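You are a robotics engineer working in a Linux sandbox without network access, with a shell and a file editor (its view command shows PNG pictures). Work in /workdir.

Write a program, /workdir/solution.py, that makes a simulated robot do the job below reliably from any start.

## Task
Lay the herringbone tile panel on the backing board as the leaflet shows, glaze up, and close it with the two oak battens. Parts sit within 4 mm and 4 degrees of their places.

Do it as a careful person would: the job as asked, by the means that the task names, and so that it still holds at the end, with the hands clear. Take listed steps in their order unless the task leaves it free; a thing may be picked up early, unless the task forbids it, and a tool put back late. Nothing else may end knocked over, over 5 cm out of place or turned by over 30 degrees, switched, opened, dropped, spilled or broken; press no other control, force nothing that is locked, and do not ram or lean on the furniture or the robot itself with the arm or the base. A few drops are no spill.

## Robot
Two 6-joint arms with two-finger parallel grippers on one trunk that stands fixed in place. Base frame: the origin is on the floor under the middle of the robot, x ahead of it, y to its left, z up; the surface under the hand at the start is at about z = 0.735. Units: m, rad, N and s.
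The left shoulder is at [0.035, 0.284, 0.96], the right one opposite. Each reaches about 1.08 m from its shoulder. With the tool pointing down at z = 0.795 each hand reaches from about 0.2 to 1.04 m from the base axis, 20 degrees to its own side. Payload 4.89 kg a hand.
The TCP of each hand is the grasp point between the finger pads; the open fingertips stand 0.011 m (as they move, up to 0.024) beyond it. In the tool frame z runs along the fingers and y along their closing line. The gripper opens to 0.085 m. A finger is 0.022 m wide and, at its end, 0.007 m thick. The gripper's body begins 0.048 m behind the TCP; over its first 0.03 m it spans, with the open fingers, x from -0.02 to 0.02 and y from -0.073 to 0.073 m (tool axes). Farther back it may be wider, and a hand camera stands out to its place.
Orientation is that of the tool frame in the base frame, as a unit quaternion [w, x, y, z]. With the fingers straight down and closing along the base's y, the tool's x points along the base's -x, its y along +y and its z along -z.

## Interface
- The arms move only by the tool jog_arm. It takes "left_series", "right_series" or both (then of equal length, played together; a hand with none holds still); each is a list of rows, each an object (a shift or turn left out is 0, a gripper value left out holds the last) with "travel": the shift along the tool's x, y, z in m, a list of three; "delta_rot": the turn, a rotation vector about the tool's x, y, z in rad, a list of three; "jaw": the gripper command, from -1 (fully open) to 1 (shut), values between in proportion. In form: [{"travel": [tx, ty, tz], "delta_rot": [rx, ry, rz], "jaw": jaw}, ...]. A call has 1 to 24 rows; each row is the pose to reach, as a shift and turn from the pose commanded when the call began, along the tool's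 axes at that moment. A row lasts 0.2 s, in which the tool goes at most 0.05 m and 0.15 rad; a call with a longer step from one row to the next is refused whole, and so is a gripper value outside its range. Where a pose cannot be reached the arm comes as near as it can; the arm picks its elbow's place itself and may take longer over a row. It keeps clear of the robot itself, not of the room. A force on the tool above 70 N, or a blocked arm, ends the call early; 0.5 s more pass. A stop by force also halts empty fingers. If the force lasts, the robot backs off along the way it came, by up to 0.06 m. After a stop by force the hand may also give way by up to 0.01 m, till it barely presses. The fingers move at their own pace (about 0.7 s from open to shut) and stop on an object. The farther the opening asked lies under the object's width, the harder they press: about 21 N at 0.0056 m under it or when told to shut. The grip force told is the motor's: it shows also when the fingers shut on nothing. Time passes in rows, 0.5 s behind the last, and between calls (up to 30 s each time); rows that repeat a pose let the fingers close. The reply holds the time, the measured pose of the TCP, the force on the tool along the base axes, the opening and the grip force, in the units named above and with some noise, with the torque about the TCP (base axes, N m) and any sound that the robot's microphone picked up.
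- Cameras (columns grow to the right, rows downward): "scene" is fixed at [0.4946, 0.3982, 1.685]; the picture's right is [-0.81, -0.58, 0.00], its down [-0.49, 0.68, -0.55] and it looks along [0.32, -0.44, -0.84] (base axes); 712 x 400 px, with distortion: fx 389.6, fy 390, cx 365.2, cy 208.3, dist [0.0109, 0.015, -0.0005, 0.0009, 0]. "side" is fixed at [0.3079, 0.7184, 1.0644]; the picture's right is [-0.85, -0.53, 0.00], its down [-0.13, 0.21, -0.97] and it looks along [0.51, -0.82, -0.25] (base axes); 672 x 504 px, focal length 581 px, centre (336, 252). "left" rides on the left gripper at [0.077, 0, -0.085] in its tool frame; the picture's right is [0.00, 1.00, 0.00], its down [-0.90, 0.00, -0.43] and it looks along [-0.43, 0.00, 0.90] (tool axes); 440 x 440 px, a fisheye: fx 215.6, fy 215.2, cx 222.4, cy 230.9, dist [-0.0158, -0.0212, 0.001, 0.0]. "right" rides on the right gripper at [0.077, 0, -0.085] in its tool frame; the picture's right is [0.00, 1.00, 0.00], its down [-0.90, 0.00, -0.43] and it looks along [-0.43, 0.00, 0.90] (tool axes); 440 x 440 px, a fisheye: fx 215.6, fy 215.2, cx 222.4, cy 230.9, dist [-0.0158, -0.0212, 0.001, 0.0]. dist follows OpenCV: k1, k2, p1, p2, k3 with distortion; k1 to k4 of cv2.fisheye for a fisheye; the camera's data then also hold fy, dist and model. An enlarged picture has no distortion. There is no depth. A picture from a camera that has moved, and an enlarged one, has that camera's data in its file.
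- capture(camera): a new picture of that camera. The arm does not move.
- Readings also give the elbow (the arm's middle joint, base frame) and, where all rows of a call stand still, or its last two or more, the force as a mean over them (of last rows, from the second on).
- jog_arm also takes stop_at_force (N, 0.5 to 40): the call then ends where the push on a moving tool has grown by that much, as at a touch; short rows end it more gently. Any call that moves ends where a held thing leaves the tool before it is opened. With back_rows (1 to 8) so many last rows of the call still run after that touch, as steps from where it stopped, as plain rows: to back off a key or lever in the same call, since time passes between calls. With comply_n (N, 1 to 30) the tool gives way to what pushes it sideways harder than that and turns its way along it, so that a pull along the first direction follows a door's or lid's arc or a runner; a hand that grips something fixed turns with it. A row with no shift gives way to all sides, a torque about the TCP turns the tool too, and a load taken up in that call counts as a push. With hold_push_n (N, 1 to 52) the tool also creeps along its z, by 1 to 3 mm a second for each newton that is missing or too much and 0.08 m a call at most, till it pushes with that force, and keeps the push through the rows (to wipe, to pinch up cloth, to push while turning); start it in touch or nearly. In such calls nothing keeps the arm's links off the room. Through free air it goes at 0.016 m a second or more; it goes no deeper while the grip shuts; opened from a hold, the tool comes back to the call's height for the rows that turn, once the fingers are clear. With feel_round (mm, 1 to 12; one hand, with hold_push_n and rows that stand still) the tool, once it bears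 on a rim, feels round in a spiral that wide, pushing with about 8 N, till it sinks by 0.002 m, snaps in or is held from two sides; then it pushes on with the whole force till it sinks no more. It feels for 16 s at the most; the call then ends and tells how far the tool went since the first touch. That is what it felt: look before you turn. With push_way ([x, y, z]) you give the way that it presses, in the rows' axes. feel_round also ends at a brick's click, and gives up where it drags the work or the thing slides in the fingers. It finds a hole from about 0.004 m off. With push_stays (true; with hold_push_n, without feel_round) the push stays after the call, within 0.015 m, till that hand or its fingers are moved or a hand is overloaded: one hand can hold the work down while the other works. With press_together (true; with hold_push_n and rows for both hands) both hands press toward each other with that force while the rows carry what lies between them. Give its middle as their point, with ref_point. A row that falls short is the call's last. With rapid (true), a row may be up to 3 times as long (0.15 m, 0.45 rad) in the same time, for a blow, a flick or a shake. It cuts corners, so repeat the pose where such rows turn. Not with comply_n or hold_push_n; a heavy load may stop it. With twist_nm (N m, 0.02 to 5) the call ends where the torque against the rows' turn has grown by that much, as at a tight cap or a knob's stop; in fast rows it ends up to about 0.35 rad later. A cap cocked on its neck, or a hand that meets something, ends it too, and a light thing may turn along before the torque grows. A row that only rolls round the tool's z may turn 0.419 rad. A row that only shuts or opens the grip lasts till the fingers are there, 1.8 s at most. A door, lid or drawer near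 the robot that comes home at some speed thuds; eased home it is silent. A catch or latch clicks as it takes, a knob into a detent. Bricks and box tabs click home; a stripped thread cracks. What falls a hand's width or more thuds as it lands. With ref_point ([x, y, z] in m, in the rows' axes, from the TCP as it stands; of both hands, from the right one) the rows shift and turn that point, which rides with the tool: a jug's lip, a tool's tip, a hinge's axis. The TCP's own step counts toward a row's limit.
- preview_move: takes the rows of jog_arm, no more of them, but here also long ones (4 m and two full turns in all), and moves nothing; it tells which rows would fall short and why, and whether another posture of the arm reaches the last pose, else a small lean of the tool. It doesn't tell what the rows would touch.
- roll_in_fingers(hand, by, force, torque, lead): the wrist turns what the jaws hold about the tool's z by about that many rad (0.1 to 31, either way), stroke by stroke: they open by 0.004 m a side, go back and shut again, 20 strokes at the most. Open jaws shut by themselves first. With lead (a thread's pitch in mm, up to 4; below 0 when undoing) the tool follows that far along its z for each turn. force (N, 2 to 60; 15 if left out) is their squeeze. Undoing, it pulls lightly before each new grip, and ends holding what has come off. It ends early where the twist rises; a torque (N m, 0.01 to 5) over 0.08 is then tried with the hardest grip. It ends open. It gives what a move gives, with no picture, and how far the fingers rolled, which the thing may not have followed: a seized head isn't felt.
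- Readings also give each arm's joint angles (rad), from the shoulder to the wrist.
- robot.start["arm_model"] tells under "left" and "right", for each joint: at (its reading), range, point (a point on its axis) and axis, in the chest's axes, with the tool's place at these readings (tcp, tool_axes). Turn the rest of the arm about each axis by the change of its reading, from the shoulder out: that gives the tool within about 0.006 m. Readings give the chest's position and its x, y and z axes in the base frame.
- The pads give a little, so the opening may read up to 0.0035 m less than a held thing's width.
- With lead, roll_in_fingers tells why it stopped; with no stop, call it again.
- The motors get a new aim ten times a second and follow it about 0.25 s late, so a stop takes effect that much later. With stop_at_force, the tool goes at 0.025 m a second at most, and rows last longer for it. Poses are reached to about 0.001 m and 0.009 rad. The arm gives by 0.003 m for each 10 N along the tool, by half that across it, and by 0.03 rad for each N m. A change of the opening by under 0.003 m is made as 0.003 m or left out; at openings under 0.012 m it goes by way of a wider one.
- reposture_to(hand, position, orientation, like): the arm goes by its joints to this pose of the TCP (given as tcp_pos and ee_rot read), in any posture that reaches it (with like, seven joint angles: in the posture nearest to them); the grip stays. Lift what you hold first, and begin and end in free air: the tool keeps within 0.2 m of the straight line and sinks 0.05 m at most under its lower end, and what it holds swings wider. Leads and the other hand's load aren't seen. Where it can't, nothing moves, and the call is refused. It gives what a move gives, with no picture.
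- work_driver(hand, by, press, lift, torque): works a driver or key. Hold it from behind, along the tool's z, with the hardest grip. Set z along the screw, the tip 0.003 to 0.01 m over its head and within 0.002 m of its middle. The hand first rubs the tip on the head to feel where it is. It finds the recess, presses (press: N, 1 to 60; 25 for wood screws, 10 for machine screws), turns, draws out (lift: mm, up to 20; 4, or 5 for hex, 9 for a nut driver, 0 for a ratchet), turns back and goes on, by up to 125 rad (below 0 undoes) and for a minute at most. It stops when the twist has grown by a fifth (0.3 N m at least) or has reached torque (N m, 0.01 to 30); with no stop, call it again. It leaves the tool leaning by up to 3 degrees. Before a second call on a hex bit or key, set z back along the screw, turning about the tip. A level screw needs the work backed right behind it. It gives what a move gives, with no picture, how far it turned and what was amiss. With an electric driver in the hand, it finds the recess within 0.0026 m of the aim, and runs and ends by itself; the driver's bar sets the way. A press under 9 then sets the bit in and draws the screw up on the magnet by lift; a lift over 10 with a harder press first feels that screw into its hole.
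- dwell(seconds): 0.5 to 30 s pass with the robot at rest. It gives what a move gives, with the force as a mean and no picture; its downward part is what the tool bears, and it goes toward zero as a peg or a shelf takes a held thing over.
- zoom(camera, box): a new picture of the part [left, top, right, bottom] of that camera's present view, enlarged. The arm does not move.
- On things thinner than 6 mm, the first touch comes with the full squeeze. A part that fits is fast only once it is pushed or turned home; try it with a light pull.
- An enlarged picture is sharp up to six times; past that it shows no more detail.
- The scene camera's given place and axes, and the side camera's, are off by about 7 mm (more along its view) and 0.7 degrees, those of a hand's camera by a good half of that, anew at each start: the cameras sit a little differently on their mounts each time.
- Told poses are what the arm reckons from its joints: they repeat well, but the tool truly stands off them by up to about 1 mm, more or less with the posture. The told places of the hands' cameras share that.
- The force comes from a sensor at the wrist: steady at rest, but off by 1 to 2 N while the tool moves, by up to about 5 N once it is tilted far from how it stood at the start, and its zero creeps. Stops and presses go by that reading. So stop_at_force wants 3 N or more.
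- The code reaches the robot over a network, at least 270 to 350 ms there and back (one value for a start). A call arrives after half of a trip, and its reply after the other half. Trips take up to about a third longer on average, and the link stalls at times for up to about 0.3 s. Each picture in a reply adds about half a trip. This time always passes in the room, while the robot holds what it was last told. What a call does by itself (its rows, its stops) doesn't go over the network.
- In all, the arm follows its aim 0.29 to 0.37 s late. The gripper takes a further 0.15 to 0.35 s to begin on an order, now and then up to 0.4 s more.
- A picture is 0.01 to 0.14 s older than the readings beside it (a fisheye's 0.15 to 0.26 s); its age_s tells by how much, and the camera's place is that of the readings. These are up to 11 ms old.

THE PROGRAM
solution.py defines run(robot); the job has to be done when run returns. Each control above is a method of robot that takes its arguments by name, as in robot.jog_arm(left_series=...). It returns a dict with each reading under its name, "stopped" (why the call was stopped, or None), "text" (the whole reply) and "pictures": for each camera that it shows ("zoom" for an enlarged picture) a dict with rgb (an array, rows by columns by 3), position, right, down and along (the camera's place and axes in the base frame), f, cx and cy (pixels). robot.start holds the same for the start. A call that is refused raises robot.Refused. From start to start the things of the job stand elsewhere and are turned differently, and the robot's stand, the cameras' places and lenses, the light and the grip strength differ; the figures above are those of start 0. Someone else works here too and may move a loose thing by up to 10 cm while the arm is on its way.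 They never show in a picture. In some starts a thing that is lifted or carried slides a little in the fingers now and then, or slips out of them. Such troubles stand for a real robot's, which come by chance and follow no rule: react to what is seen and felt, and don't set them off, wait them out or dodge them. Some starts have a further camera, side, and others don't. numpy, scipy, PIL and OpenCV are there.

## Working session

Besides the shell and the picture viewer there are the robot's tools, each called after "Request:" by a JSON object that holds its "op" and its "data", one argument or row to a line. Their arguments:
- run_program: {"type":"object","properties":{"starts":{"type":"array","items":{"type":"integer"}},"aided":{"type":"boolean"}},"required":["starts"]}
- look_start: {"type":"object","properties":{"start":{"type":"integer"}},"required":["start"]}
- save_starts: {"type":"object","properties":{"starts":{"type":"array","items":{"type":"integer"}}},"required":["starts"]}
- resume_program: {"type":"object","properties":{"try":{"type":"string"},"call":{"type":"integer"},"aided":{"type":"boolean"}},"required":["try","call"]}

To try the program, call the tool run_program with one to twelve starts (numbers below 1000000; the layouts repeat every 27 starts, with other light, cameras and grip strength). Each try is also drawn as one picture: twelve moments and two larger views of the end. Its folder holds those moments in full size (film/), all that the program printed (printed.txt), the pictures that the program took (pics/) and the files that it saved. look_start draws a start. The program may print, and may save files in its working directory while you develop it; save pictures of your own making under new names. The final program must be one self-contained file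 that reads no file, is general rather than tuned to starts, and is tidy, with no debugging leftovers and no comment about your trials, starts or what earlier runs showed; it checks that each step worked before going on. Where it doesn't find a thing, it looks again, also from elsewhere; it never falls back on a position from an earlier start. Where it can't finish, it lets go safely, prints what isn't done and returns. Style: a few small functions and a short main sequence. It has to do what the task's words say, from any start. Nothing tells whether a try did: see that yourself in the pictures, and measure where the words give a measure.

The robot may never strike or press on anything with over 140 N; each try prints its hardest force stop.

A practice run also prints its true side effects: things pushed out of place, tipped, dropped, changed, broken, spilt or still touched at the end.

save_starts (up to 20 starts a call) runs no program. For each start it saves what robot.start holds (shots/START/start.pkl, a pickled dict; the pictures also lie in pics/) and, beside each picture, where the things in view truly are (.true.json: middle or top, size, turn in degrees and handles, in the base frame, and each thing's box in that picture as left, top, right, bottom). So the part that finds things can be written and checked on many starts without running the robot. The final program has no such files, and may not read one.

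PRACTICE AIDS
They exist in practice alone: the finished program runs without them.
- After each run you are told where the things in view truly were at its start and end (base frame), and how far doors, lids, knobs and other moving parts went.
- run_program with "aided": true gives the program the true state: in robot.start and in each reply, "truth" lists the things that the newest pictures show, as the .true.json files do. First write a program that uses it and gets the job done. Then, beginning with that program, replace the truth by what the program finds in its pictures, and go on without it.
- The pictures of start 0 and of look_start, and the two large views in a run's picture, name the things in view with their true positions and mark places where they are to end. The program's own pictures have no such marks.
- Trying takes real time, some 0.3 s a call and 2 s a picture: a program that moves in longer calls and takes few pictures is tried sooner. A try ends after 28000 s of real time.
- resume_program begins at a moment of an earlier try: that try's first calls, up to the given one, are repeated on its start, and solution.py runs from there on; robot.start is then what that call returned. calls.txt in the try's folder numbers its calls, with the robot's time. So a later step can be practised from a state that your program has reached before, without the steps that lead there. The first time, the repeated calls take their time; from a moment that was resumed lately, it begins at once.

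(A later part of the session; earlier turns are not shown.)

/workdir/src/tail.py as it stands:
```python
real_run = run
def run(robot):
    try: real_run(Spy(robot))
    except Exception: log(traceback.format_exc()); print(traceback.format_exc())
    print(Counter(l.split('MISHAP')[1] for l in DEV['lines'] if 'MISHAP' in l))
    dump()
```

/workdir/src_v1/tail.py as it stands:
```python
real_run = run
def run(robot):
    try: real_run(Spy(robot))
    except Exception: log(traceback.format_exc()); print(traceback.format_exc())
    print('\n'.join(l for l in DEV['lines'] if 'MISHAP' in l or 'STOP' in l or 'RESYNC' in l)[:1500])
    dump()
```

View /workdir/runs/014_start101/film.png

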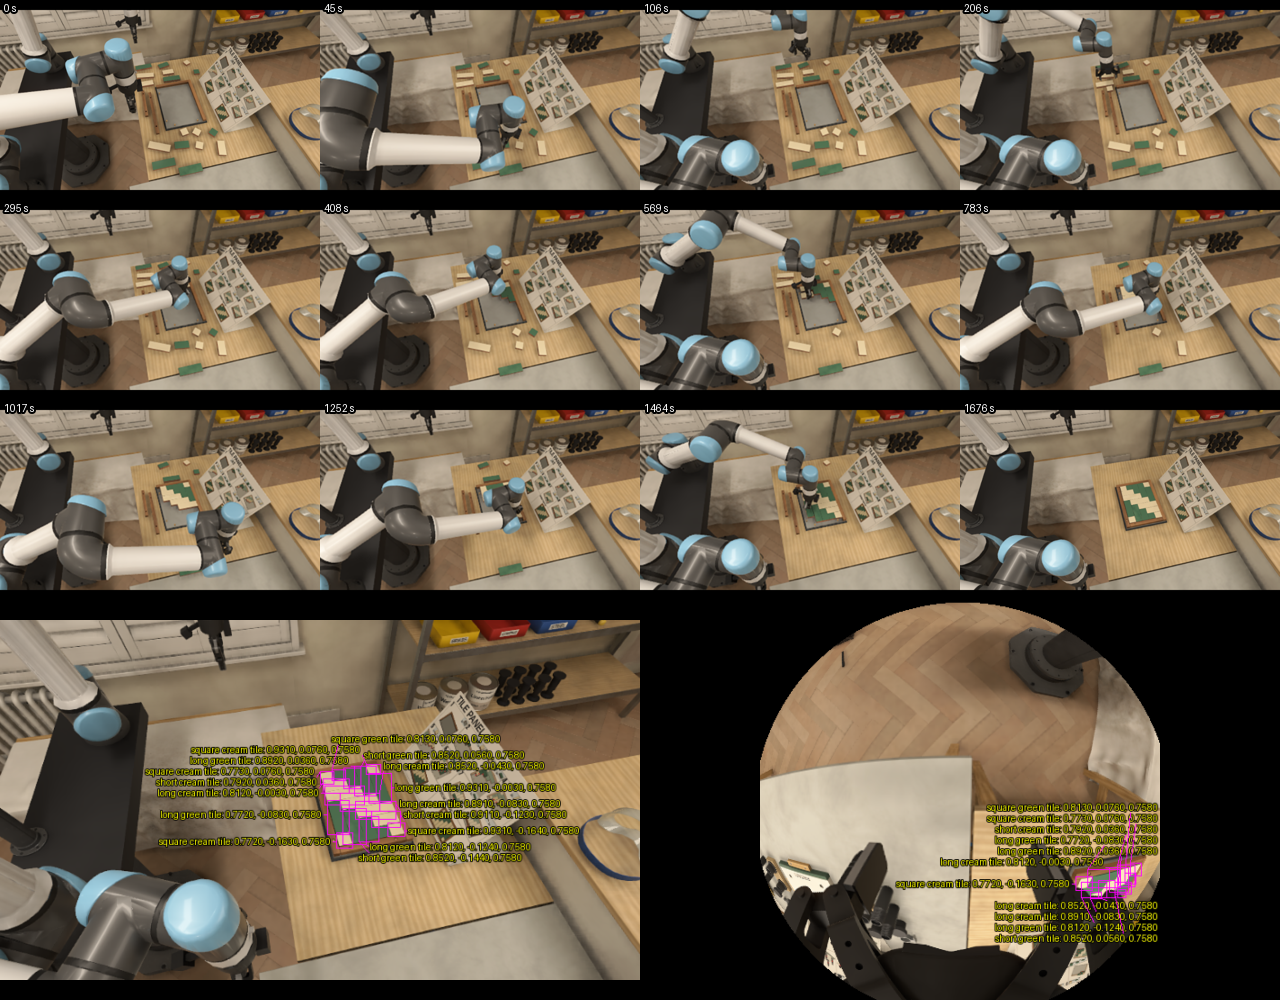

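```bash
cd /workdir && ls && wc -l src/*.py && cat build.sh
```

```text
build.sh
cover.py
e1.py
leaf.py
lib0.py
mont.py
off.py
pics
plan_test.py
plotlay.py
resume.py
runs
shots
slides.py
solution.py
src
src_v1
start0
t1.py
t10.py
t11.py
t12.py
t13.py
t2.py
t3.py
t4.py
t5.py
t6.py
t7.py
t8.py
t9.py
tr.py
v
vis0.py
vis1.py
  173 src/a_geometry.py
  234 src/b_vision.py
  125 src/c_hand.py
  128 src/d_bench.py
   37 src/dev.py
  351 src/e_job.py
   11 src/push_test.py
   14 src/survey_test.py
    6 src/tail.py
 1079 total
cd /workdir; cat src/[a-e]_*.py src/dev.py src/tail.py > solution.py; python -c "import solution"
```

```bash
cd /workdir && cat src/a_geometry.py src/b_vision.py
```

```text
"""Lays the herringbone tile panel on its backing board and closes it with the two oak battens.

Each tile is gripped from above, set down just beside its place, where the fingers have room,
and slid home with a fingertip. The battens go onto their pegs last.

The ground that a thing covers is a box: (x, y, yaw, length, width).
A hand's height is that of its fingertips.
"""
from collections import Counter
from dataclasses import dataclass, replace

import cv2
import numpy as np
from scipy import ndimage
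from scipy.optimize import least_squares
from scipy.spatial import Delaunay
from scipy.spatial.transform import Rotation

TABLE, FLOOR, THICK = 0.735, 0.749, 0.018  # table top; board's floor; tiles, rails and battens
PANEL = FLOOR + THICK
TRAVEL = PANEL + 0.020  # a hand's height at which what it holds clears the panel
DEEP, SHALLOW = 0.002, 0.009  # fingertips above the underside of a gripped part
CELL, JOINT, RAIL, PEG = 0.040, 0.0008, 0.020, 0.0085
TILE_SIZES = [(cells * CELL - JOINT, CELL - JOINT) for cells in (3, 2, 1)]
HOLE_SPANS = {0.200: 0.140, 0.300: 0.210}  # by the batten's length
SLAB = np.array([0, 0, 0, 0.240, 0.320])
LEAFLET = np.array([0.240, 0, 0, 0.200, 0.560])  # the ground behind the board that is kept clear of
NORMALS = np.array([[1.0, 0], [0, 1], [-1, 0], [0, -1]])

# The leaflet's steps 2 to 7: colour, first column and row from the rails' corner, columns, rows.
PATTERN = [
    ("cream", 0, 0, 1, 1), ("green", 1, 0, 3, 1), ("green", 0, 1, 3, 1),
    ("green", 0, 2, 2, 1), ("green", 0, 3, 1, 1), ("cream", 0, 4, 1, 1),
    ("cream", 1, 3, 1, 2), ("cream", 2, 2, 1, 3), ("cream", 3, 1, 1, 3),
    ("cream", 4, 0, 1, 3), ("cream", 5, 0, 1, 2), ("cream", 6, 0, 1, 1),
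    ("green", 6, 1, 1, 1), ("green", 5, 2, 2, 1), ("green", 4, 3, 3, 1),
    ("green", 3, 4, 3, 1), ("cream", 6, 4, 1, 1),
]

# Views of one side of the table: ahead of and beside the board's middle, distance, the hand's yaw.
SURVEY = [(-0.06, 0.05, 0.16, 0), (-0.17, 0.08, 0.16, 0), (-0.13, 0.33, 0.16, 0),
          (0.03, 0.33, 0.16, 0), (0.19, 0.37, 0.16, 0), (0.12, 0.22, 0.16, 0),
          (-0.03, 0.30, 0.11, 1.6), (-0.07, 0.28, 0.11, 2.6), (-0.05, 0.30, 0.11, -1.6)]

# How far a part is likely to be from where it is expected: along, across, yaw, up, pitch, roll.
LYING = np.array([0.005, 0.005, 0.05, 0, 0, 0])
RESTING = np.array([0.003, 0.003, 0.002, 0, 0, 0])
HELD = np.array([0.004, 0.0008, 0.004, 0.0025, 0.08, 0])
FALLEN = np.array([0.005, 0.005, 0.07, 0.004, 0.2, 0.2])


class Mishap(Exception):
    """A step did not go as planned; the robot looks again and tries anew."""


class Stuck(Exception):
    """The job cannot be finished."""


@dataclass(eq=False)
class Part:
    """A tile or batten, or the place for one; base is the height of its underside's middle."""
    colour: str
    box: np.ndarray
    base: float = FLOOR
    tilt: tuple = (0.0, 0.0)

    @property
    def kind(self):
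        return self.colour, round(self.box[3] * 100)

    @property
    def top(self):
        return self.base + THICK

    @property
    def flat(self):
        return self.base in (TABLE, FLOOR)

    @property
    def period(self):
        return np.pi / 2 if self.box[3] == self.box[4] else np.pi

    def frame(self):
        """The middle and the axes of its top."""
        axes = Rotation.from_euler("ZYX", [self.box[2], *self.tilt]).as_matrix()
        return np.r_[self.box[:2], self.top], axes

    def points(self, xy):
        middle, axes = self.frame()
        return middle + xy @ axes[:, :2].T

    def moved(self, by):
        box = np.r_[to_world(self.box, by[:3]), self.box[3:]]
        return Part(self.colour, box, self.base + by[3], tuple(self.tilt + by[4:]))


# ---------------------------------------------------------------- geometry

def turn(angle):
    return np.array([[np.cos(angle), -np.sin(angle)], [np.sin(angle), np.cos(angle)]])


def wrap(angle, period):
    return (angle + period / 2) % period - period / 2


def apart(a, b):
    return np.hypot(a[..., 0] - b[..., 0], a[..., 1] - b[..., 1])


def to_world(frame, things):
    """Points or boxes given in a box's own frame, in the frame that this box is given in."""
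    out = np.array(things, float)
    out[..., :2] = frame[:2] + out[..., :2] @ turn(frame[2]).T
    out[..., 2:3] += frame[2]
    return out


def to_local(frame, things):
    out = np.array(things, float)
    out[..., :2] = (out[..., :2] - frame[:2]) @ turn(frame[2])
    out[..., 2:3] -= frame[2]
    return out


def corners(box):
    return to_world(box, np.array([[1, 1], [-1, 1], [-1, -1], [1, -1]]) * box[3:] / 2)


def boxes(xy, yaw=0.0, length=0.0, width=0.0):
    return np.stack(np.broadcast_arrays(xy[..., 0], xy[..., 1], yaw, length, width), -1)


def grid(xs, ys):
    return np.stack(np.meshgrid(xs, ys), -1)


def clearance(these, others):
    """How far each of these boxes stays from the nearest of the others; below 0 they overlap."""
    def beyond_sides(a, b):
        x, y, yaw, length, width = np.moveaxis(a, -1, 0)
        bx, by, b_yaw, b_length, b_width = np.moveaxis(b, -1, 0)
        cos, sin = abs(np.cos(b_yaw - yaw)), abs(np.sin(b_yaw - yaw))
        ahead = abs((bx - x) * np.cos(yaw) + (by - y) * np.sin(yaw))
        aside = abs((by - y) * np.cos(yaw) - (bx - x) * np.sin(yaw))
        return np.maximum(ahead - (length + b_length * cos + b_width * sin) / 2,
                          aside - (width + b_length * sin + b_width * cos) / 2)

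    a, b = np.asarray(these)[..., None, :], np.reshape(others, (-1, 5))
    return np.maximum(beyond_sides(a, b), beyond_sides(b, a)).min(-1, initial=1)


def with_fingers(box):
    """The ground that the fingers cover when they hold a box by its middle."""
    return boxes(box, box[..., 2], 0.022, box[..., 4] + 0.014)


def on_board(left, far, across, deep, joint=0.0):
    """The box, in the board's frame, that starts so far from the left and the far rail."""
    middle = CORNER - [far + deep / 2, left + across / 2]
    length, width = max(across, deep) - joint, min(across, deep) - joint
    return boxes(middle, np.pi / 2 * (across > deep), length, width)


CORNER = SLAB[3:] / 2 - RAIL
RAILS = [on_board(-RAIL, -RAIL, SLAB[4], RAIL), on_board(-RAIL, -RAIL, RAIL, SLAB[3])]
TILE_PLACES = [Part(colour, on_board(*CELL * np.array(cells), JOINT)) for colour, *cells in PATTERN]
BATTEN_PLACES = [Part("oak", on_board(0.28, 0, RAIL, 0.2)), Part("oak", on_board(0, 0.2, 0.3, RAIL))]
PLACES = TILE_PLACES + BATTEN_PLACES
PEGS = [to_world(place.box, [end * HOLE_SPANS[place.box[3]] / 2, 0, 0, PEG, PEG])
        for place in BATTEN_PLACES for end in (-1, 1)]


# ---------------------------------------------------------------- vision

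class View:
    """A picture of a hand's fisheye camera, to be read at points of the room."""

    def __init__(self, picture, tcp, tool, gap, mount):
        self.picture, self.tcp, self.tool, self.gap = picture, tcp, tool, gap
        self.rgb = picture["rgb"].astype(np.float32)
        self.remount(mount)

    def remount(self, mount):
        """Correct the camera's told place by a shift and a turn along its own axes."""
        told = np.array([self.picture[axis] for axis in ("right", "down", "along")])
        self.eye = self.picture["position"] + mount[:3] @ told
        self.axes = Rotation.from_rotvec(mount[3:]).as_matrix() @ told

    def hidden(self, rays):
        """Which rays meet the gripper's own fingers or body."""
        eye, rays = (self.eye - self.tcp) @ self.tool, rays @ self.tool
        tip, hit = 0.026 - 0.013 * (self.gap / 0.085) ** 3, False
        for x in 0.014, 0, -0.013:
            share = (x - eye[0]) / np.minimum(rays[..., 0], -1e-6)
            y, z = abs(eye[1] + share * rays[..., 1]) - self.gap / 2, eye[2] + share * rays[..., 2]
            inner = -0.002 - np.maximum(0, -0.024 - z)
            outer = 0.013 + 2.5 * np.maximum(0, tip - 0.025 - z)
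            hit = hit | (share < 1) & ((z < -0.046) | (z < tip) & (y > inner) & (y < outer))
        return hit

    def sample(self, points):
        """The colours of a grid of points, and which of them are in sight."""
        pic, rays = self.picture, points - self.eye
        right, down, along = np.moveaxis(rays @ self.axes.T, -1, 0)
        radius = np.hypot(right, down) + 1e-9
        angle = np.arctan2(radius, along)
        gain = angle * np.polyval([*pic["dist"][::-1], 1], angle ** 2) / radius
        u, v = pic["f"] * gain * right + pic["cx"] - 0.5, pic["fy"] * gain * down + pic["cy"] - 0.5
        seen = (angle < 1.02) & (np.minimum(u, v) > 2) & (np.maximum(u, v) < len(self.rgb) - 3)
        rgb = cv2.remap(self.rgb, np.float32(u), np.float32(v), cv2.INTER_CUBIC)
        return np.maximum(rgb, 5), seen & ~self.hidden(rays)

    def from_above(self, middle, half, z, pixel):
        """A square of the plane at height z: its points, their tones, and which are in sight."""
        steps = np.arange(-round(half / pixel), round(half / pixel) + 1) * pixel
        xy = grid(steps + middle[0], steps + middle[1])
        rgb, seen = self.sample(np.dstack([xy, np.full(xy.shape[:2], z)]))
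        return xy, tones(rgb), seen

    def face(self, part, rim=0.005):
        """The tones that are in sight on a part's top, and their share of it."""
        xs, ys = (np.arange(rim - side / 2, side / 2 - rim, 0.002) for side in part.box[3:])
        rgb, seen = self.sample(part.points(grid(xs, ys)))
        return tones(rgb)[seen], seen.mean()


def tones(rgb):
    """Brightness, redness and blueness, as logarithms."""
    red, green, blue = np.moveaxis(np.log(rgb), -1, 0)
    return np.stack([green, red - green, blue - green], -1)


def outline_score(lines, w, h):
    """How clearly an upright box, 2 w by 2 h pixels, shows all its sides round each pixel."""
    upright, level = cv2.blur(lines.clip(0), (1, 2 * h - 3)), cv2.blur((-lines).clip(0), (2 * w - 3, 1))
    sides = [np.roll(upright, w, 1), np.roll(upright, -w, 1), np.roll(level, h, 0), np.roll(level, -h, 0)]
    return 0.7 * np.minimum.reduce(sides) + 0.075 * sum(sides)


def find_outlines(view, middle, half, z, sizes, least, pixel=0.0015):
    """Boxes of the given sizes that show an edge on all four sides."""
    xy, tone, seen = view.from_above(middle, half + np.hypot(*sizes[0]) / 2, z, pixel)
    image, n = np.float32(tone * [1, 2, 2]), len(xy)
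    seen = cv2.erode(np.uint8(seen), np.ones((3, 3)))
    best, yaws = np.zeros((2, len(sizes), n, n), np.float32)
    for degrees in range(0, 90, 3):
        spin = cv2.getRotationMatrix2D(((n - 1) / 2, (n - 1) / 2), degrees, 1)
        turned = cv2.warpAffine(image, spin, (n, n))
        dx = np.linalg.norm(cv2.blur(cv2.Sobel(turned, -1, 1, 0), (1, 5)), axis=-1)
        dy = np.linalg.norm(cv2.blur(cv2.Sobel(turned, -1, 0, 1), (5, 1)), axis=-1)
        lines = np.tanh(dx - dy) * cv2.warpAffine(seen, spin, (n, n), flags=cv2.INTER_NEAREST)
        for i, size in enumerate(sizes):
            for quarter in range(len(set(size))):
                score = outline_score(lines, *(round(side / 2 / pixel) for side in np.roll(size, quarter)))
                score = cv2.warpAffine(score, spin, (n, n), flags=cv2.WARP_INVERSE_MAP | cv2.INTER_LINEAR)
                better = score > best[i]
                best[i][better], yaws[i][better] = score[better], np.radians(degrees + 90 * quarter)
    peaks = (best == ndimage.maximum_filter(best, (1, 11, 11))) & (best > least) & (apart(xy, middle) < half)
    return [boxes(xy[row, column], yaws[i, row, column], *sizes[i]) for i, row, column in np.argwhere(peaks)]


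def find_holes(view, middle, half, z):
    """The middles of small dark round spots."""
    xy, tone, seen = view.from_above(middle, half, z, 0.001)
    light = cv2.GaussianBlur(np.float32(tone[..., 0]), (0, 0), 0.8)
    dark = cv2.morphologyEx(light, cv2.MORPH_BLACKHAT, cv2.getStructuringElement(cv2.MORPH_ELLIPSE, (13, 13)))
    _, labels, stats, _ = cv2.connectedComponentsWithStats(np.uint8(dark > 0.3), connectivity=4)
    spots = [labels == i for i, (_, _, w, h, area) in enumerate(stats) if max(w, h) < 14 and area > 25]
    return [xy[spot].mean(0) for spot in spots if seen[ndimage.binary_dilation(spot, iterations=2)].all()]


def guess_parts(view, middle, half, base, least=0.3):
    """What may be tiles, by their outlines, or battens, by their holes."""
    outlines = find_outlines(view, middle, half, base + THICK, TILE_SIZES, least)
    holes = find_holes(view, middle, half + 0.1, base + THICK)
    tiles = [Part(colour, box, base) for box in outlines for colour in ("green", "cream")]
    return tiles + [Part("oak", boxes((a + b) / 2, np.arctan2(*(b - a)[::-1]), length, RAIL), base)
                    for i, a in enumerate(holes) for b in holes[:i]
                    for length, span in HOLE_SPANS.items() if abs(apart(a, b) - span) < 0.04 * span]


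def outline(part):
    """A part's edges, each as the side it faces, its distance from the middle, its depth below the top."""
    return [(side, part.box[3 + side % 2] / 2, 0) for side in range(4)]


def edge_rays(view, part, edge, reach):
    """Rays to the first clear change of colour near an edge, and how many were sought."""
    side, distance, below = edge
    span = part.box[4 - side % 2] / 2 - 0.003 - min(reach / 2, 0.003)
    count = int(np.clip(span / 0.004, 5, 20))
    outward = distance + np.arange(-reach - 0.003, reach + 0.003, 0.00025)
    strip = grid(outward, np.linspace(-span, span, 5 * count)) @ turn(side * np.pi / 2).T
    points = part.points(strip) - [0, 0, below]
    points, rgb, seen = (a.reshape(count, 5, *a.shape[1:]).mean(1) for a in (points, *view.sample(points)))
    change = ndimage.gaussian_filter1d(rgb, 2, axis=1, order=1)
    change = np.linalg.norm(2.5 * change - 1.5 * change.mean(-1, keepdims=True), axis=-1)
    found = []
    for line, strength, clear in zip(points, change, seen == 1):
        inner = (strength * clear)[11:-11]
        peaks = (inner > strength[10:-12]) & (inner >= strength[12:-10]) & (inner > max(inner.max() / 2, 2.5))
        at = peaks.argmax() + 11
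        if peaks.any() and clear[at - 8:at + 8].all():
            before, peak, after = strength[at - 1:at + 2]
            between = (before - after) / (2 * (before + after) - 4 * peak)
            found.append(line[at] + between * (line[at + 1] - line[at]))
    return np.reshape(found, (-1, 3)) - view.eye, count


def fit(view, part, likely, reaches, edges=None):
    """A part moved to where a picture shows its edges, and the share of each edge that it shows."""
    def misfit(change):
        middle, axes = part.moved(change * likely).frame()
        eye, ways = (view.eye - middle) @ axes, rays @ axes
        xy = eye[:2] - ways[:, :2] * ((eye[2] + below) / ways[:, 2])[:, None]
        return (xy * NORMALS[sides.astype(int)]).sum(1) - distances

    edges, change = edges or outline(part), np.zeros(6)
    for reach in reaches:
        found, counts = zip(*(edge_rays(view, part.moved(change * likely), edge, reach) for edge in edges))
        rays, which = np.concatenate(found), np.repeat(range(len(edges)), [len(rays) for rays in found])
        sides, distances, below = np.array(edges)[which].T
        weights = rays[:, 2] ** 2 / (rays ** 2).sum(1) / max(0.0004, reach / 8)
        change = least_squares(lambda change: np.r_[weights * misfit(change), 0.3 * change],
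                               change, bounds=(-4, 4), loss="cauchy", ftol=1e-4).x
    support = np.bincount(which[abs(misfit(change)) < 0.0013], minlength=len(edges)) / counts
    return part.moved(change * likely), support


def both_ways(support):
    """The support of the better side, along the axis that has less of it."""
    return min(support[::2].max(), support[1::2].max())


def colours_of(view, part, grey):
    """What a part's top may be made of; in a glare, both glazes look alike."""
    tone, share = view.face(part)
    if share < 0.6:
        return []
    (dull, green, _), (_, red, _), (bright, reddest, _) = np.percentile(tone - grey, [5, 50, 95], axis=0)
    looks = {"green": green < -0.05 and reddest < 0.03,
             "cream": green > -0.14 and reddest < 0.1 and dull > 0.05 and bright - dull < 0.3,
             "oak": red > 0.08 and dull < 0.15}
    return [colour for colour in looks if looks[colour]]


def confirm(view, guesses, grey, likely=LYING, reaches=(0.004, 0.002)):
    """The guesses that have the right colour and fit their edges, the clearest first."""
    found = []
    for guess in guesses:
        if guess.colour in colours_of(view, replace(guess, box=guess.box * [1, 1, 1, 0.85, 0.85]), grey):
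            part, support = fit(view, guess, likely, reaches)
            whole = support.min() > 0.35 and support.mean() > 0.7
            if part.colour == "oak":  # it stands out less from the table
                whole = support[1::2].max() > 0.6 and support[::2].max() > 0.35
            if whole and colours_of(view, part, grey) == [part.colour]:
                found.append((support.mean(), part))
    return [part for _, part in sorted(found, key=lambda pair: -pair[0])]


def fit_board(view, board, likely=RESTING, reaches=(0.004, 0.002)):
    """The board, by the inner edges of its rails and the free edges of its floor."""
    edges = [(2, -CORNER[0], 0), (3, -CORNER[1], 0), (2, SLAB[3] / 2, THICK), (3, SLAB[4] / 2, THICK)]
    part, support = fit(view, Part("board", board), likely, reaches, edges)
    return part.box, support


def find_board(view, middle, laid):
    """The board, told by the shape of its bare floor, which is bluer than all round it."""
    xy, tone, seen = view.from_above(middle, 0.4, FLOOR, 0.004)
    light, _, blue = np.moveaxis(tone - np.median(tone[seen], 0), -1, 0)
    blue, steps, guesses = (blue * (light > -0.8)).clip(-0.3, 0.3), np.arange(-52, 53) * 0.004, []
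    for yaw in np.arange(-0.8, 0.81, 0.04):
        spots = boxes(grid(steps, steps) @ turn(yaw))
        bare = (clearance(spots, SLAB) < 0) & (clearance(spots, RAILS + [place.box for place in laid]) > 0)
        rim = ndimage.binary_dilation(bare, iterations=4) & ~bare
        inside, outside = (cv2.filter2D(seen * blue, -1, area / area.sum())
                           / cv2.filter2D(seen * 1.0, -1, area / area.sum()).clip(0.6) for area in (bare, rim))
        score = (inside - outside) * (apart(xy, middle) < 0.2)
        guesses.append((score.max(), boxes(xy.reshape(-1, 2)[score.argmax()], yaw, *SLAB[3:])))
    board = max(guesses, key=lambda pair: pair[0])[1]
    board, support = fit_board(view, board, LYING + [0, 0, 0, 0.002, 0, 0], (0.009, 0.005, 0.003))
    log('find_board', board[:3] * 1000, support, max(g[0] for g in guesses))  #D
    covered = sum(place in laid for place in BATTEN_PLACES)
    return board if both_ways(support) > 0.5 and np.sort(support)[covered] > 0.3 else None


def find_mount(sightings, mount):
    """The camera's mounting with which the same parts, seen from several sides, coincide."""
    spots = np.array([part.box[:2] for _, part in sightings]).reshape(-1, 2)
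    same = (apart(spots[:, None], spots) < 0.02) * 1.0
    rays = [view.axes @ (part.frame()[0] - view.eye) for view, part in sightings]

    def scatter(mount):
        for view in {view for view, _ in sightings}:
            view.remount(mount)
        ways = [ray @ view.axes for ray, (view, _) in zip(rays, sightings)]
        xy = np.reshape([view.eye[:2] + way[:2] * (part.top - view.eye[2]) / way[2]
                         for way, (view, part) in zip(ways, sightings)], (-1, 2))
        means = same @ xy / same.sum(1, keepdims=True)
        return np.r_[(xy - means).ravel(), mount * np.repeat([0.05, 0.03], 3)]

    log('mount n', len(sightings))  #D
    return least_squares(scatter, mount, loss="soft_l1", f_scale=0.0005, x_scale="jac").x
```

```bash
cd /workdir && cat src/c_hand.py src/d_bench.py
```

```text
# ---------------------------------------------------------------- the arms

class Hand:
    """One arm. A pose is the fingertips' position, the yaw, and a lean about x and y."""
    TIP, OPEN = 0.024, 0.085

    def __init__(self, robot, side):
        self.robot, self.side = robot, side
        self.base = np.array(robot.start["arm_model"][side]["point"][0][:2])
        self.sign = np.sign(self.base[1])
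        self.mount, self.grey, self.lane = np.zeros(6), np.zeros(3), np.inf
        self.held, self.hold, self.aim = None, DEEP, np.zeros(6)
        self.read(robot.start)
        self.aim = self.pose

    def read(self, reply):
        self.gap, self.tcp = reply[self.side + "_finger_gap"], np.array(reply[self.side + "_tcp_pos"])
        self.tool = Rotation.from_quat(np.roll(reply[self.side + "_ee_rot"], -1)).as_matrix()
        lean = np.cross(self.tool[:, 2], [0, 0, 1]) / np.sinc(np.arccos(min(1, -self.tool[2, 2])) / np.pi)
        x, y, _ = Rotation.from_rotvec(-lean).apply(-self.tool[:, 0])
        yaw = self.aim[3] + wrap(np.arctan2(y, x) - self.aim[3], 2 * np.pi)
        self.pose = np.r_[self.tcp + self.TIP * self.tool[:, 2], yaw, lean[:2]]

    def reaches(self, xy, z=TRAVEL, lean=0.0, back=0.0, spare=0.0):
        """Whether the fingertips get to `back` before a point, leaning outward, with a bent elbow."""
        tool = 0.266 + back
        ahead = np.sqrt(np.maximum((apart(xy, self.base) - tool * np.sin(lean)) ** 2 - 0.134 ** 2, 0))
        above = z + tool * np.cos(lean) - 0.96
        return np.hypot(ahead - 0.1 * np.cos(lean), above - 0.1 * np.sin(lean)) < 0.80 - spare

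    def least_lean(self, xy, z, back=0.0):
        leans = np.r_[0, np.arange(0.1, 0.79, 0.02)]
        fits = self.reaches(xy, z, leans, back)
        return leans[fits.argmax() if fits.any() else -1]

    def bearing(self, xy):
        return np.arctan2(xy[1] - self.base[1], xy[0] - self.base[0])

    def stance(self, xy, z, yaw=None, lean=0.0, back=0.0):
        """The pose that points the fingers at a point from `back` away."""
        outward = turn(self.bearing(xy))[:, 0]
        return np.r_[xy[:2] - back * np.sin(lean) * outward, z + back * np.cos(lean),
                     self.bearing(xy) if yaw is None else yaw, lean * outward[1], -lean * outward[0]]

    def tool_frame(self, pose):
        spin = Rotation.from_rotvec([*pose[4:], 0]) * Rotation.from_rotvec([0, 0, pose[3]])
        axes = spin.as_matrix() * [-1, 1, -1]
        return pose[:3] - self.TIP * axes[:, 2], axes

    def move(self, goal, gap=None, step=0.04, feel=None):
        """Go straight to a pose. Returns whether something stopped the hand on the way."""
        way = goal - self.aim
        count = int(max(np.linalg.norm(way[:3]) / step, (abs(way[3]) + np.hypot(*way[4:])) / 0.14)) + 1
        path = self.aim + np.linspace(0, 1, count + 1)[1:, None] * way
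        options = {"stop_at_force": feel} if feel else {}
        for leg in np.split(path, range(24, count, 24)):
            origin, axes = self.tool_frame(self.aim)
            rows = [{"travel": ((tcp - origin) @ axes).tolist(),
                     "delta_rot": Rotation.from_matrix(axes.T @ tool).as_rotvec().tolist()}
                    for tcp, tool in map(self.tool_frame, leg)]
            if gap is not None:
                rows[0]["jaw"] = 1 - 2 * min(gap / self.OPEN, 1)
            reply = self.robot.jog_arm(**{self.side + "_series": rows}, **options)
            self.read(reply)
            trace(self, leg[-1], gap, feel, reply)  #D
            self.aim = self.pose if reply["stopped"] else leg[-1]
            if self.held and self.gap < self.held.box[4] - 0.006:
                self.held = None
                raise Mishap("the part slipped out of the fingers")
            if reply["stopped"]:
                return True
        return False

    def to_height(self, z, **options):
        return self.move(np.r_[self.aim[:2], z, self.aim[3:]], **options)

    def lower(self, z, expected, feel=4):
        """Go down gently to z or to a touch. Returns whether the hand got as low as expected."""
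        for _ in range(2):
            self.to_height(z, step=0.0025, feel=feel)
            if self.pose[2] < expected:
                return True
        return False

    def rise(self, z=TRAVEL):
        if self.aim[2] < z - 0.004:
            self.to_height(z)

    def grip(self, gap):
        self.move(self.aim, gap)

    def travel(self, goal, gap=None):
        """Go to a pose above the parts, keeping to the lane in front of the leaflet."""
        self.rise()
        near, far = sorted([self.aim, goal], key=lambda pose: pose[0])
        roundabout = far[0] > self.lane + 0.08 and abs(near[1] - far[1]) > 0.06
        for stop in [np.r_[min(near[0], self.lane), far[1:]]] * int(roundabout) + [goal] * 3:
            if self.move(stop, gap):
                raise Mishap("the hand was stopped on its way")
            miss = self.pose - stop
            self.aim = stop + 0.6 * miss
            if stop is goal and abs(miss[:3]).max() < 0.0015 and abs(miss[3:]).max() < 0.01:
                break
        if gap is not None and abs(self.gap - gap) > 0.002:
            self.grip(gap)

    def look(self):
        """A picture; the sides of a held part count as in sight."""
        picture = self.robot.capture(camera=self.side)["pictures"][self.side]
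        record(self, picture)  #D
        return View(picture, self.tcp, self.tool, self.gap + (0.014 if self.held else 0), self.mount)

    def look_at(self, xy, back, yaw=None):
        """A picture of a point on the table, with the open fingers `back` away from it."""
        z = TABLE + THICK
        self.travel(self.stance(xy, z, yaw, self.least_lean(xy, z, back), back), self.OPEN)
        return self.look()

    def park(self):
        pose = np.array([0.5, 0.48 * self.sign, 0.95, 0, 0, 0])
        if apart(self.aim, pose) > 0.01:
            self.rise(TRAVEL + 0.04)
            self.travel(pose)


# ---------------------------------------------------------------- what lies where, and what can go where

class Bench:
    """The board, the loose parts and the places that are filled, as last seen."""

    def __init__(self, board):
        self.board, self.leaflet = board, to_world(board, LEAFLET)
        self.loose, self.laid, self.shunned, self.ground = [], [], [], None

    def where(self, place, inward=0.0):
        return to_world(self.board, place.box + [inward, inward, 0, 0, 0])

    def missing(self):
        wanted = Counter(place.kind for place in PLACES if place not in self.laid)
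        return wanted - Counter(part.kind for part in self.loose)

    def level(self, box):
        """The height of what bears a part that lies flat there."""
        return FLOOR if clearance(boxes(box), self.board) < 0 else TABLE

    def above(self, z, without=None):
        """The boxes of the board and of the loose parts that rise above a height."""
        built = to_world(self.board, RAILS + PEGS + [place.box for place in self.laid])
        fixed = [self.board] if z < FLOOR else list(built) if z < PANEL else []
        return fixed + [part.box for part in self.loose if part is not without and part.top > z]

    def obstacles(self, z, without=None):
        return self.above(z + 0.002, without) + [self.leaflet]

    def on_table(self, spots):
        """Whether boxes lie within the ground that the board and the parts took up at first."""
        return self.ground.find_simplex(spots[..., :2]) >= 0

    def mark_ground(self):
        self.ground = Delaunay(np.r_[corners(self.board), [part.box[:2] for part in self.loose]])

    def notice(self, view, grey, middle, half):
        """Take in the loose parts that a picture shows near a point, and return them."""
        known, self.loose = self.loose, []
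        near = [part for part in known if apart(part.box, middle) < half]
        levels = [TABLE, FLOOR] if clearance(boxes(middle), self.board) < half else [TABLE]
        guesses = [part for part in near if part.flat]
        guesses += [guess for base in levels for guess in guess_parts(view, middle, half, base)]
        guesses = [guess for guess in guesses if guess.base == self.level(guess.box) and self.has_room(guess)]
        for part in confirm(view, guesses, grey):
            if self.has_room(part):
                self.loose.append(part)
        seen = list(self.loose)
        self.loose += [part for part in known if (part.flat or part not in near)
                       and clearance(part.box, [new.box for new in seen]) > -0.005]
        if self.ground and self.missing():
            seen += self.notice_fallen(view, grey, middle, half, [part for part in near if not part.flat])
        return seen

    def notice_fallen(self, view, grey, middle, half, guesses):
        """Take in missing parts that lean or lie on something else."""
        for base in np.arange(TABLE + 0.004, PANEL + 0.005, 0.008):
            guesses += [guess for guess in guess_parts(view, middle, half, base, 0.2) if guess.kind in self.missing()]
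        seen = []
        for part in confirm(view, guesses, grey, FALLEN, (0.008, 0.004, 0.002)):
            if abs(part.base - self.level(part.box)) < 0.0045:
                part = Part(part.colour, part.box, self.level(part.box))
            if part.base >= self.level(part.box) and part.kind in self.missing() and self.has_room(part):
                log('FALLEN', part.kind, part.box[:3] * 1000, '%.4f' % part.base, np.array(part.tilt) * 1000)  #D
                self.loose.append(part)
                seen.append(part)
        return seen

    def has_room(self, part):
        """Whether nothing else is known to be where a part seems to be."""
        return clearance(part.box, self.above(part.top - 0.006)) > -0.005

    def forget(self, part):
        self.loose = [other for other in self.loose if other is not part]

    def grasp(self, part):
        """The yaw of the hand that leaves most room beside the fingers, and that room."""
        yaws = wrap(part.box[2] + np.arange(0, 3, part.period), np.pi)
        others = self.obstacles(part.base if part.flat else part.base + SHALLOW + 0.002, part)
        rooms = clearance(with_fingers(boxes(part.box, yaws, *part.box[3:])), others)
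        best = np.argmax(np.minimum(rooms, 0.012) - 0.001 * abs(yaws))
        return yaws[best], rooms[best]

    def slides_home(self, spots, place, part, graze=0.0005):
        """Whether tiles at these spots of the board have a free way to a place."""
        shares = np.linspace(0.2, 1, 5).reshape(5, *[1] * spots.ndim)
        way = self.where(place) + shares * (spots - self.where(place)) * [1, 1, 0, 0, 0]
        return clearance(way, self.obstacles(FLOOR, part)).min(0) > -graze

    def landing(self, hand, part, place):
        """Where a hand can set a tile down beside its place; the last one is let into its gap."""
        offsets = grid(np.r_[2:20, 20:100:4], np.arange(2, 20)).reshape(-1, 2) / 1000
        yaws = place.box[2] + np.arange(0, 3, place.period)
        local = boxes(place.box[:2] - offsets, yaws[:, None], *place.box[3:]).reshape(-1, 5)
        spots, others = to_world(self.board, local), self.obstacles(FLOOR, part)
        room = clearance(spots, others)
        if place is not TILE_PLACES[-1]:
            room = np.minimum(room, clearance(with_fingers(spots), others) - 0.002)
        usable = (room > 0.0028) & hand.reaches(spots) & (abs(local[:, :2]) < CORNER).all(1)
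        usable &= self.slides_home(spots, place, part)
        score = np.where(usable, np.minimum(room, 0.005) - 0.1 * apart(local, place.box), -1)
        return Part(part.colour, spots[score.argmax()]) if usable.any() else None

    def free_spot(self, part, hands, liking):
        """The best liked spot of the table, clear of everything, that these hands reach."""
        low, high = self.ground.min_bound, self.ground.max_bound
        xy = grid(*(np.arange(low[i], high[i], 0.01) for i in range(2))).reshape(-1, 2)
        spots = boxes(xy, np.array([[0], [np.pi / 2]]), *part.box[3:]).reshape(-1, 5)
        spots = spots[self.on_table(spots) & np.all([hand.reaches(spots, spare=0.008) for hand in hands], 0)]
        others = self.obstacles(TABLE, part) + self.shunned
        room = np.minimum(clearance(spots, others), clearance(with_fingers(spots), others) - 0.002)
        score = np.where(room > 0.006, np.minimum(room, 0.02) + 0.03 * liking(spots), -1)
        return Part(part.colour, spots[score.argmax()], TABLE) if (score > -1).any() else None

    def drag_goal(self, hand, part):
        """The nearest spot to which a part can be slid in a straight line and then be gripped."""
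        lengths, angles = np.arange(0.005, 0.26, 0.005), np.radians(np.arange(0, 360, 10))
        xy = part.box[:2] + lengths[:, None, None] * np.c_[np.cos(angles), np.sin(angles)]
        spots, others = boxes(xy, *part.box[2:]), self.obstacles(self.level(part.box), part)
        free = [clearance(spots, other) > min(0.005, clearance(part.box, other) - 0.0005) for other in others]
        room = np.max([clearance(with_fingers(spots + [0, 0, yaw, 0, 0]), others)
                       for yaw in np.arange(0, 3, part.period)], 0)
        borne = clearance(boxes(xy), self.board) < -0.01 if part.base == FLOOR else self.on_table(spots)
        good = np.logical_and.accumulate(np.all(free, 0)) & borne & (room > 0.009) & hand.reaches(xy, spare=0.008)
        cost = np.where(good, lengths[:, None] - 2 * np.minimum(clearance(spots, others), 0.02), 1)
        return spots.reshape(-1, 5)[cost.argmin()] if good.any() else None
```

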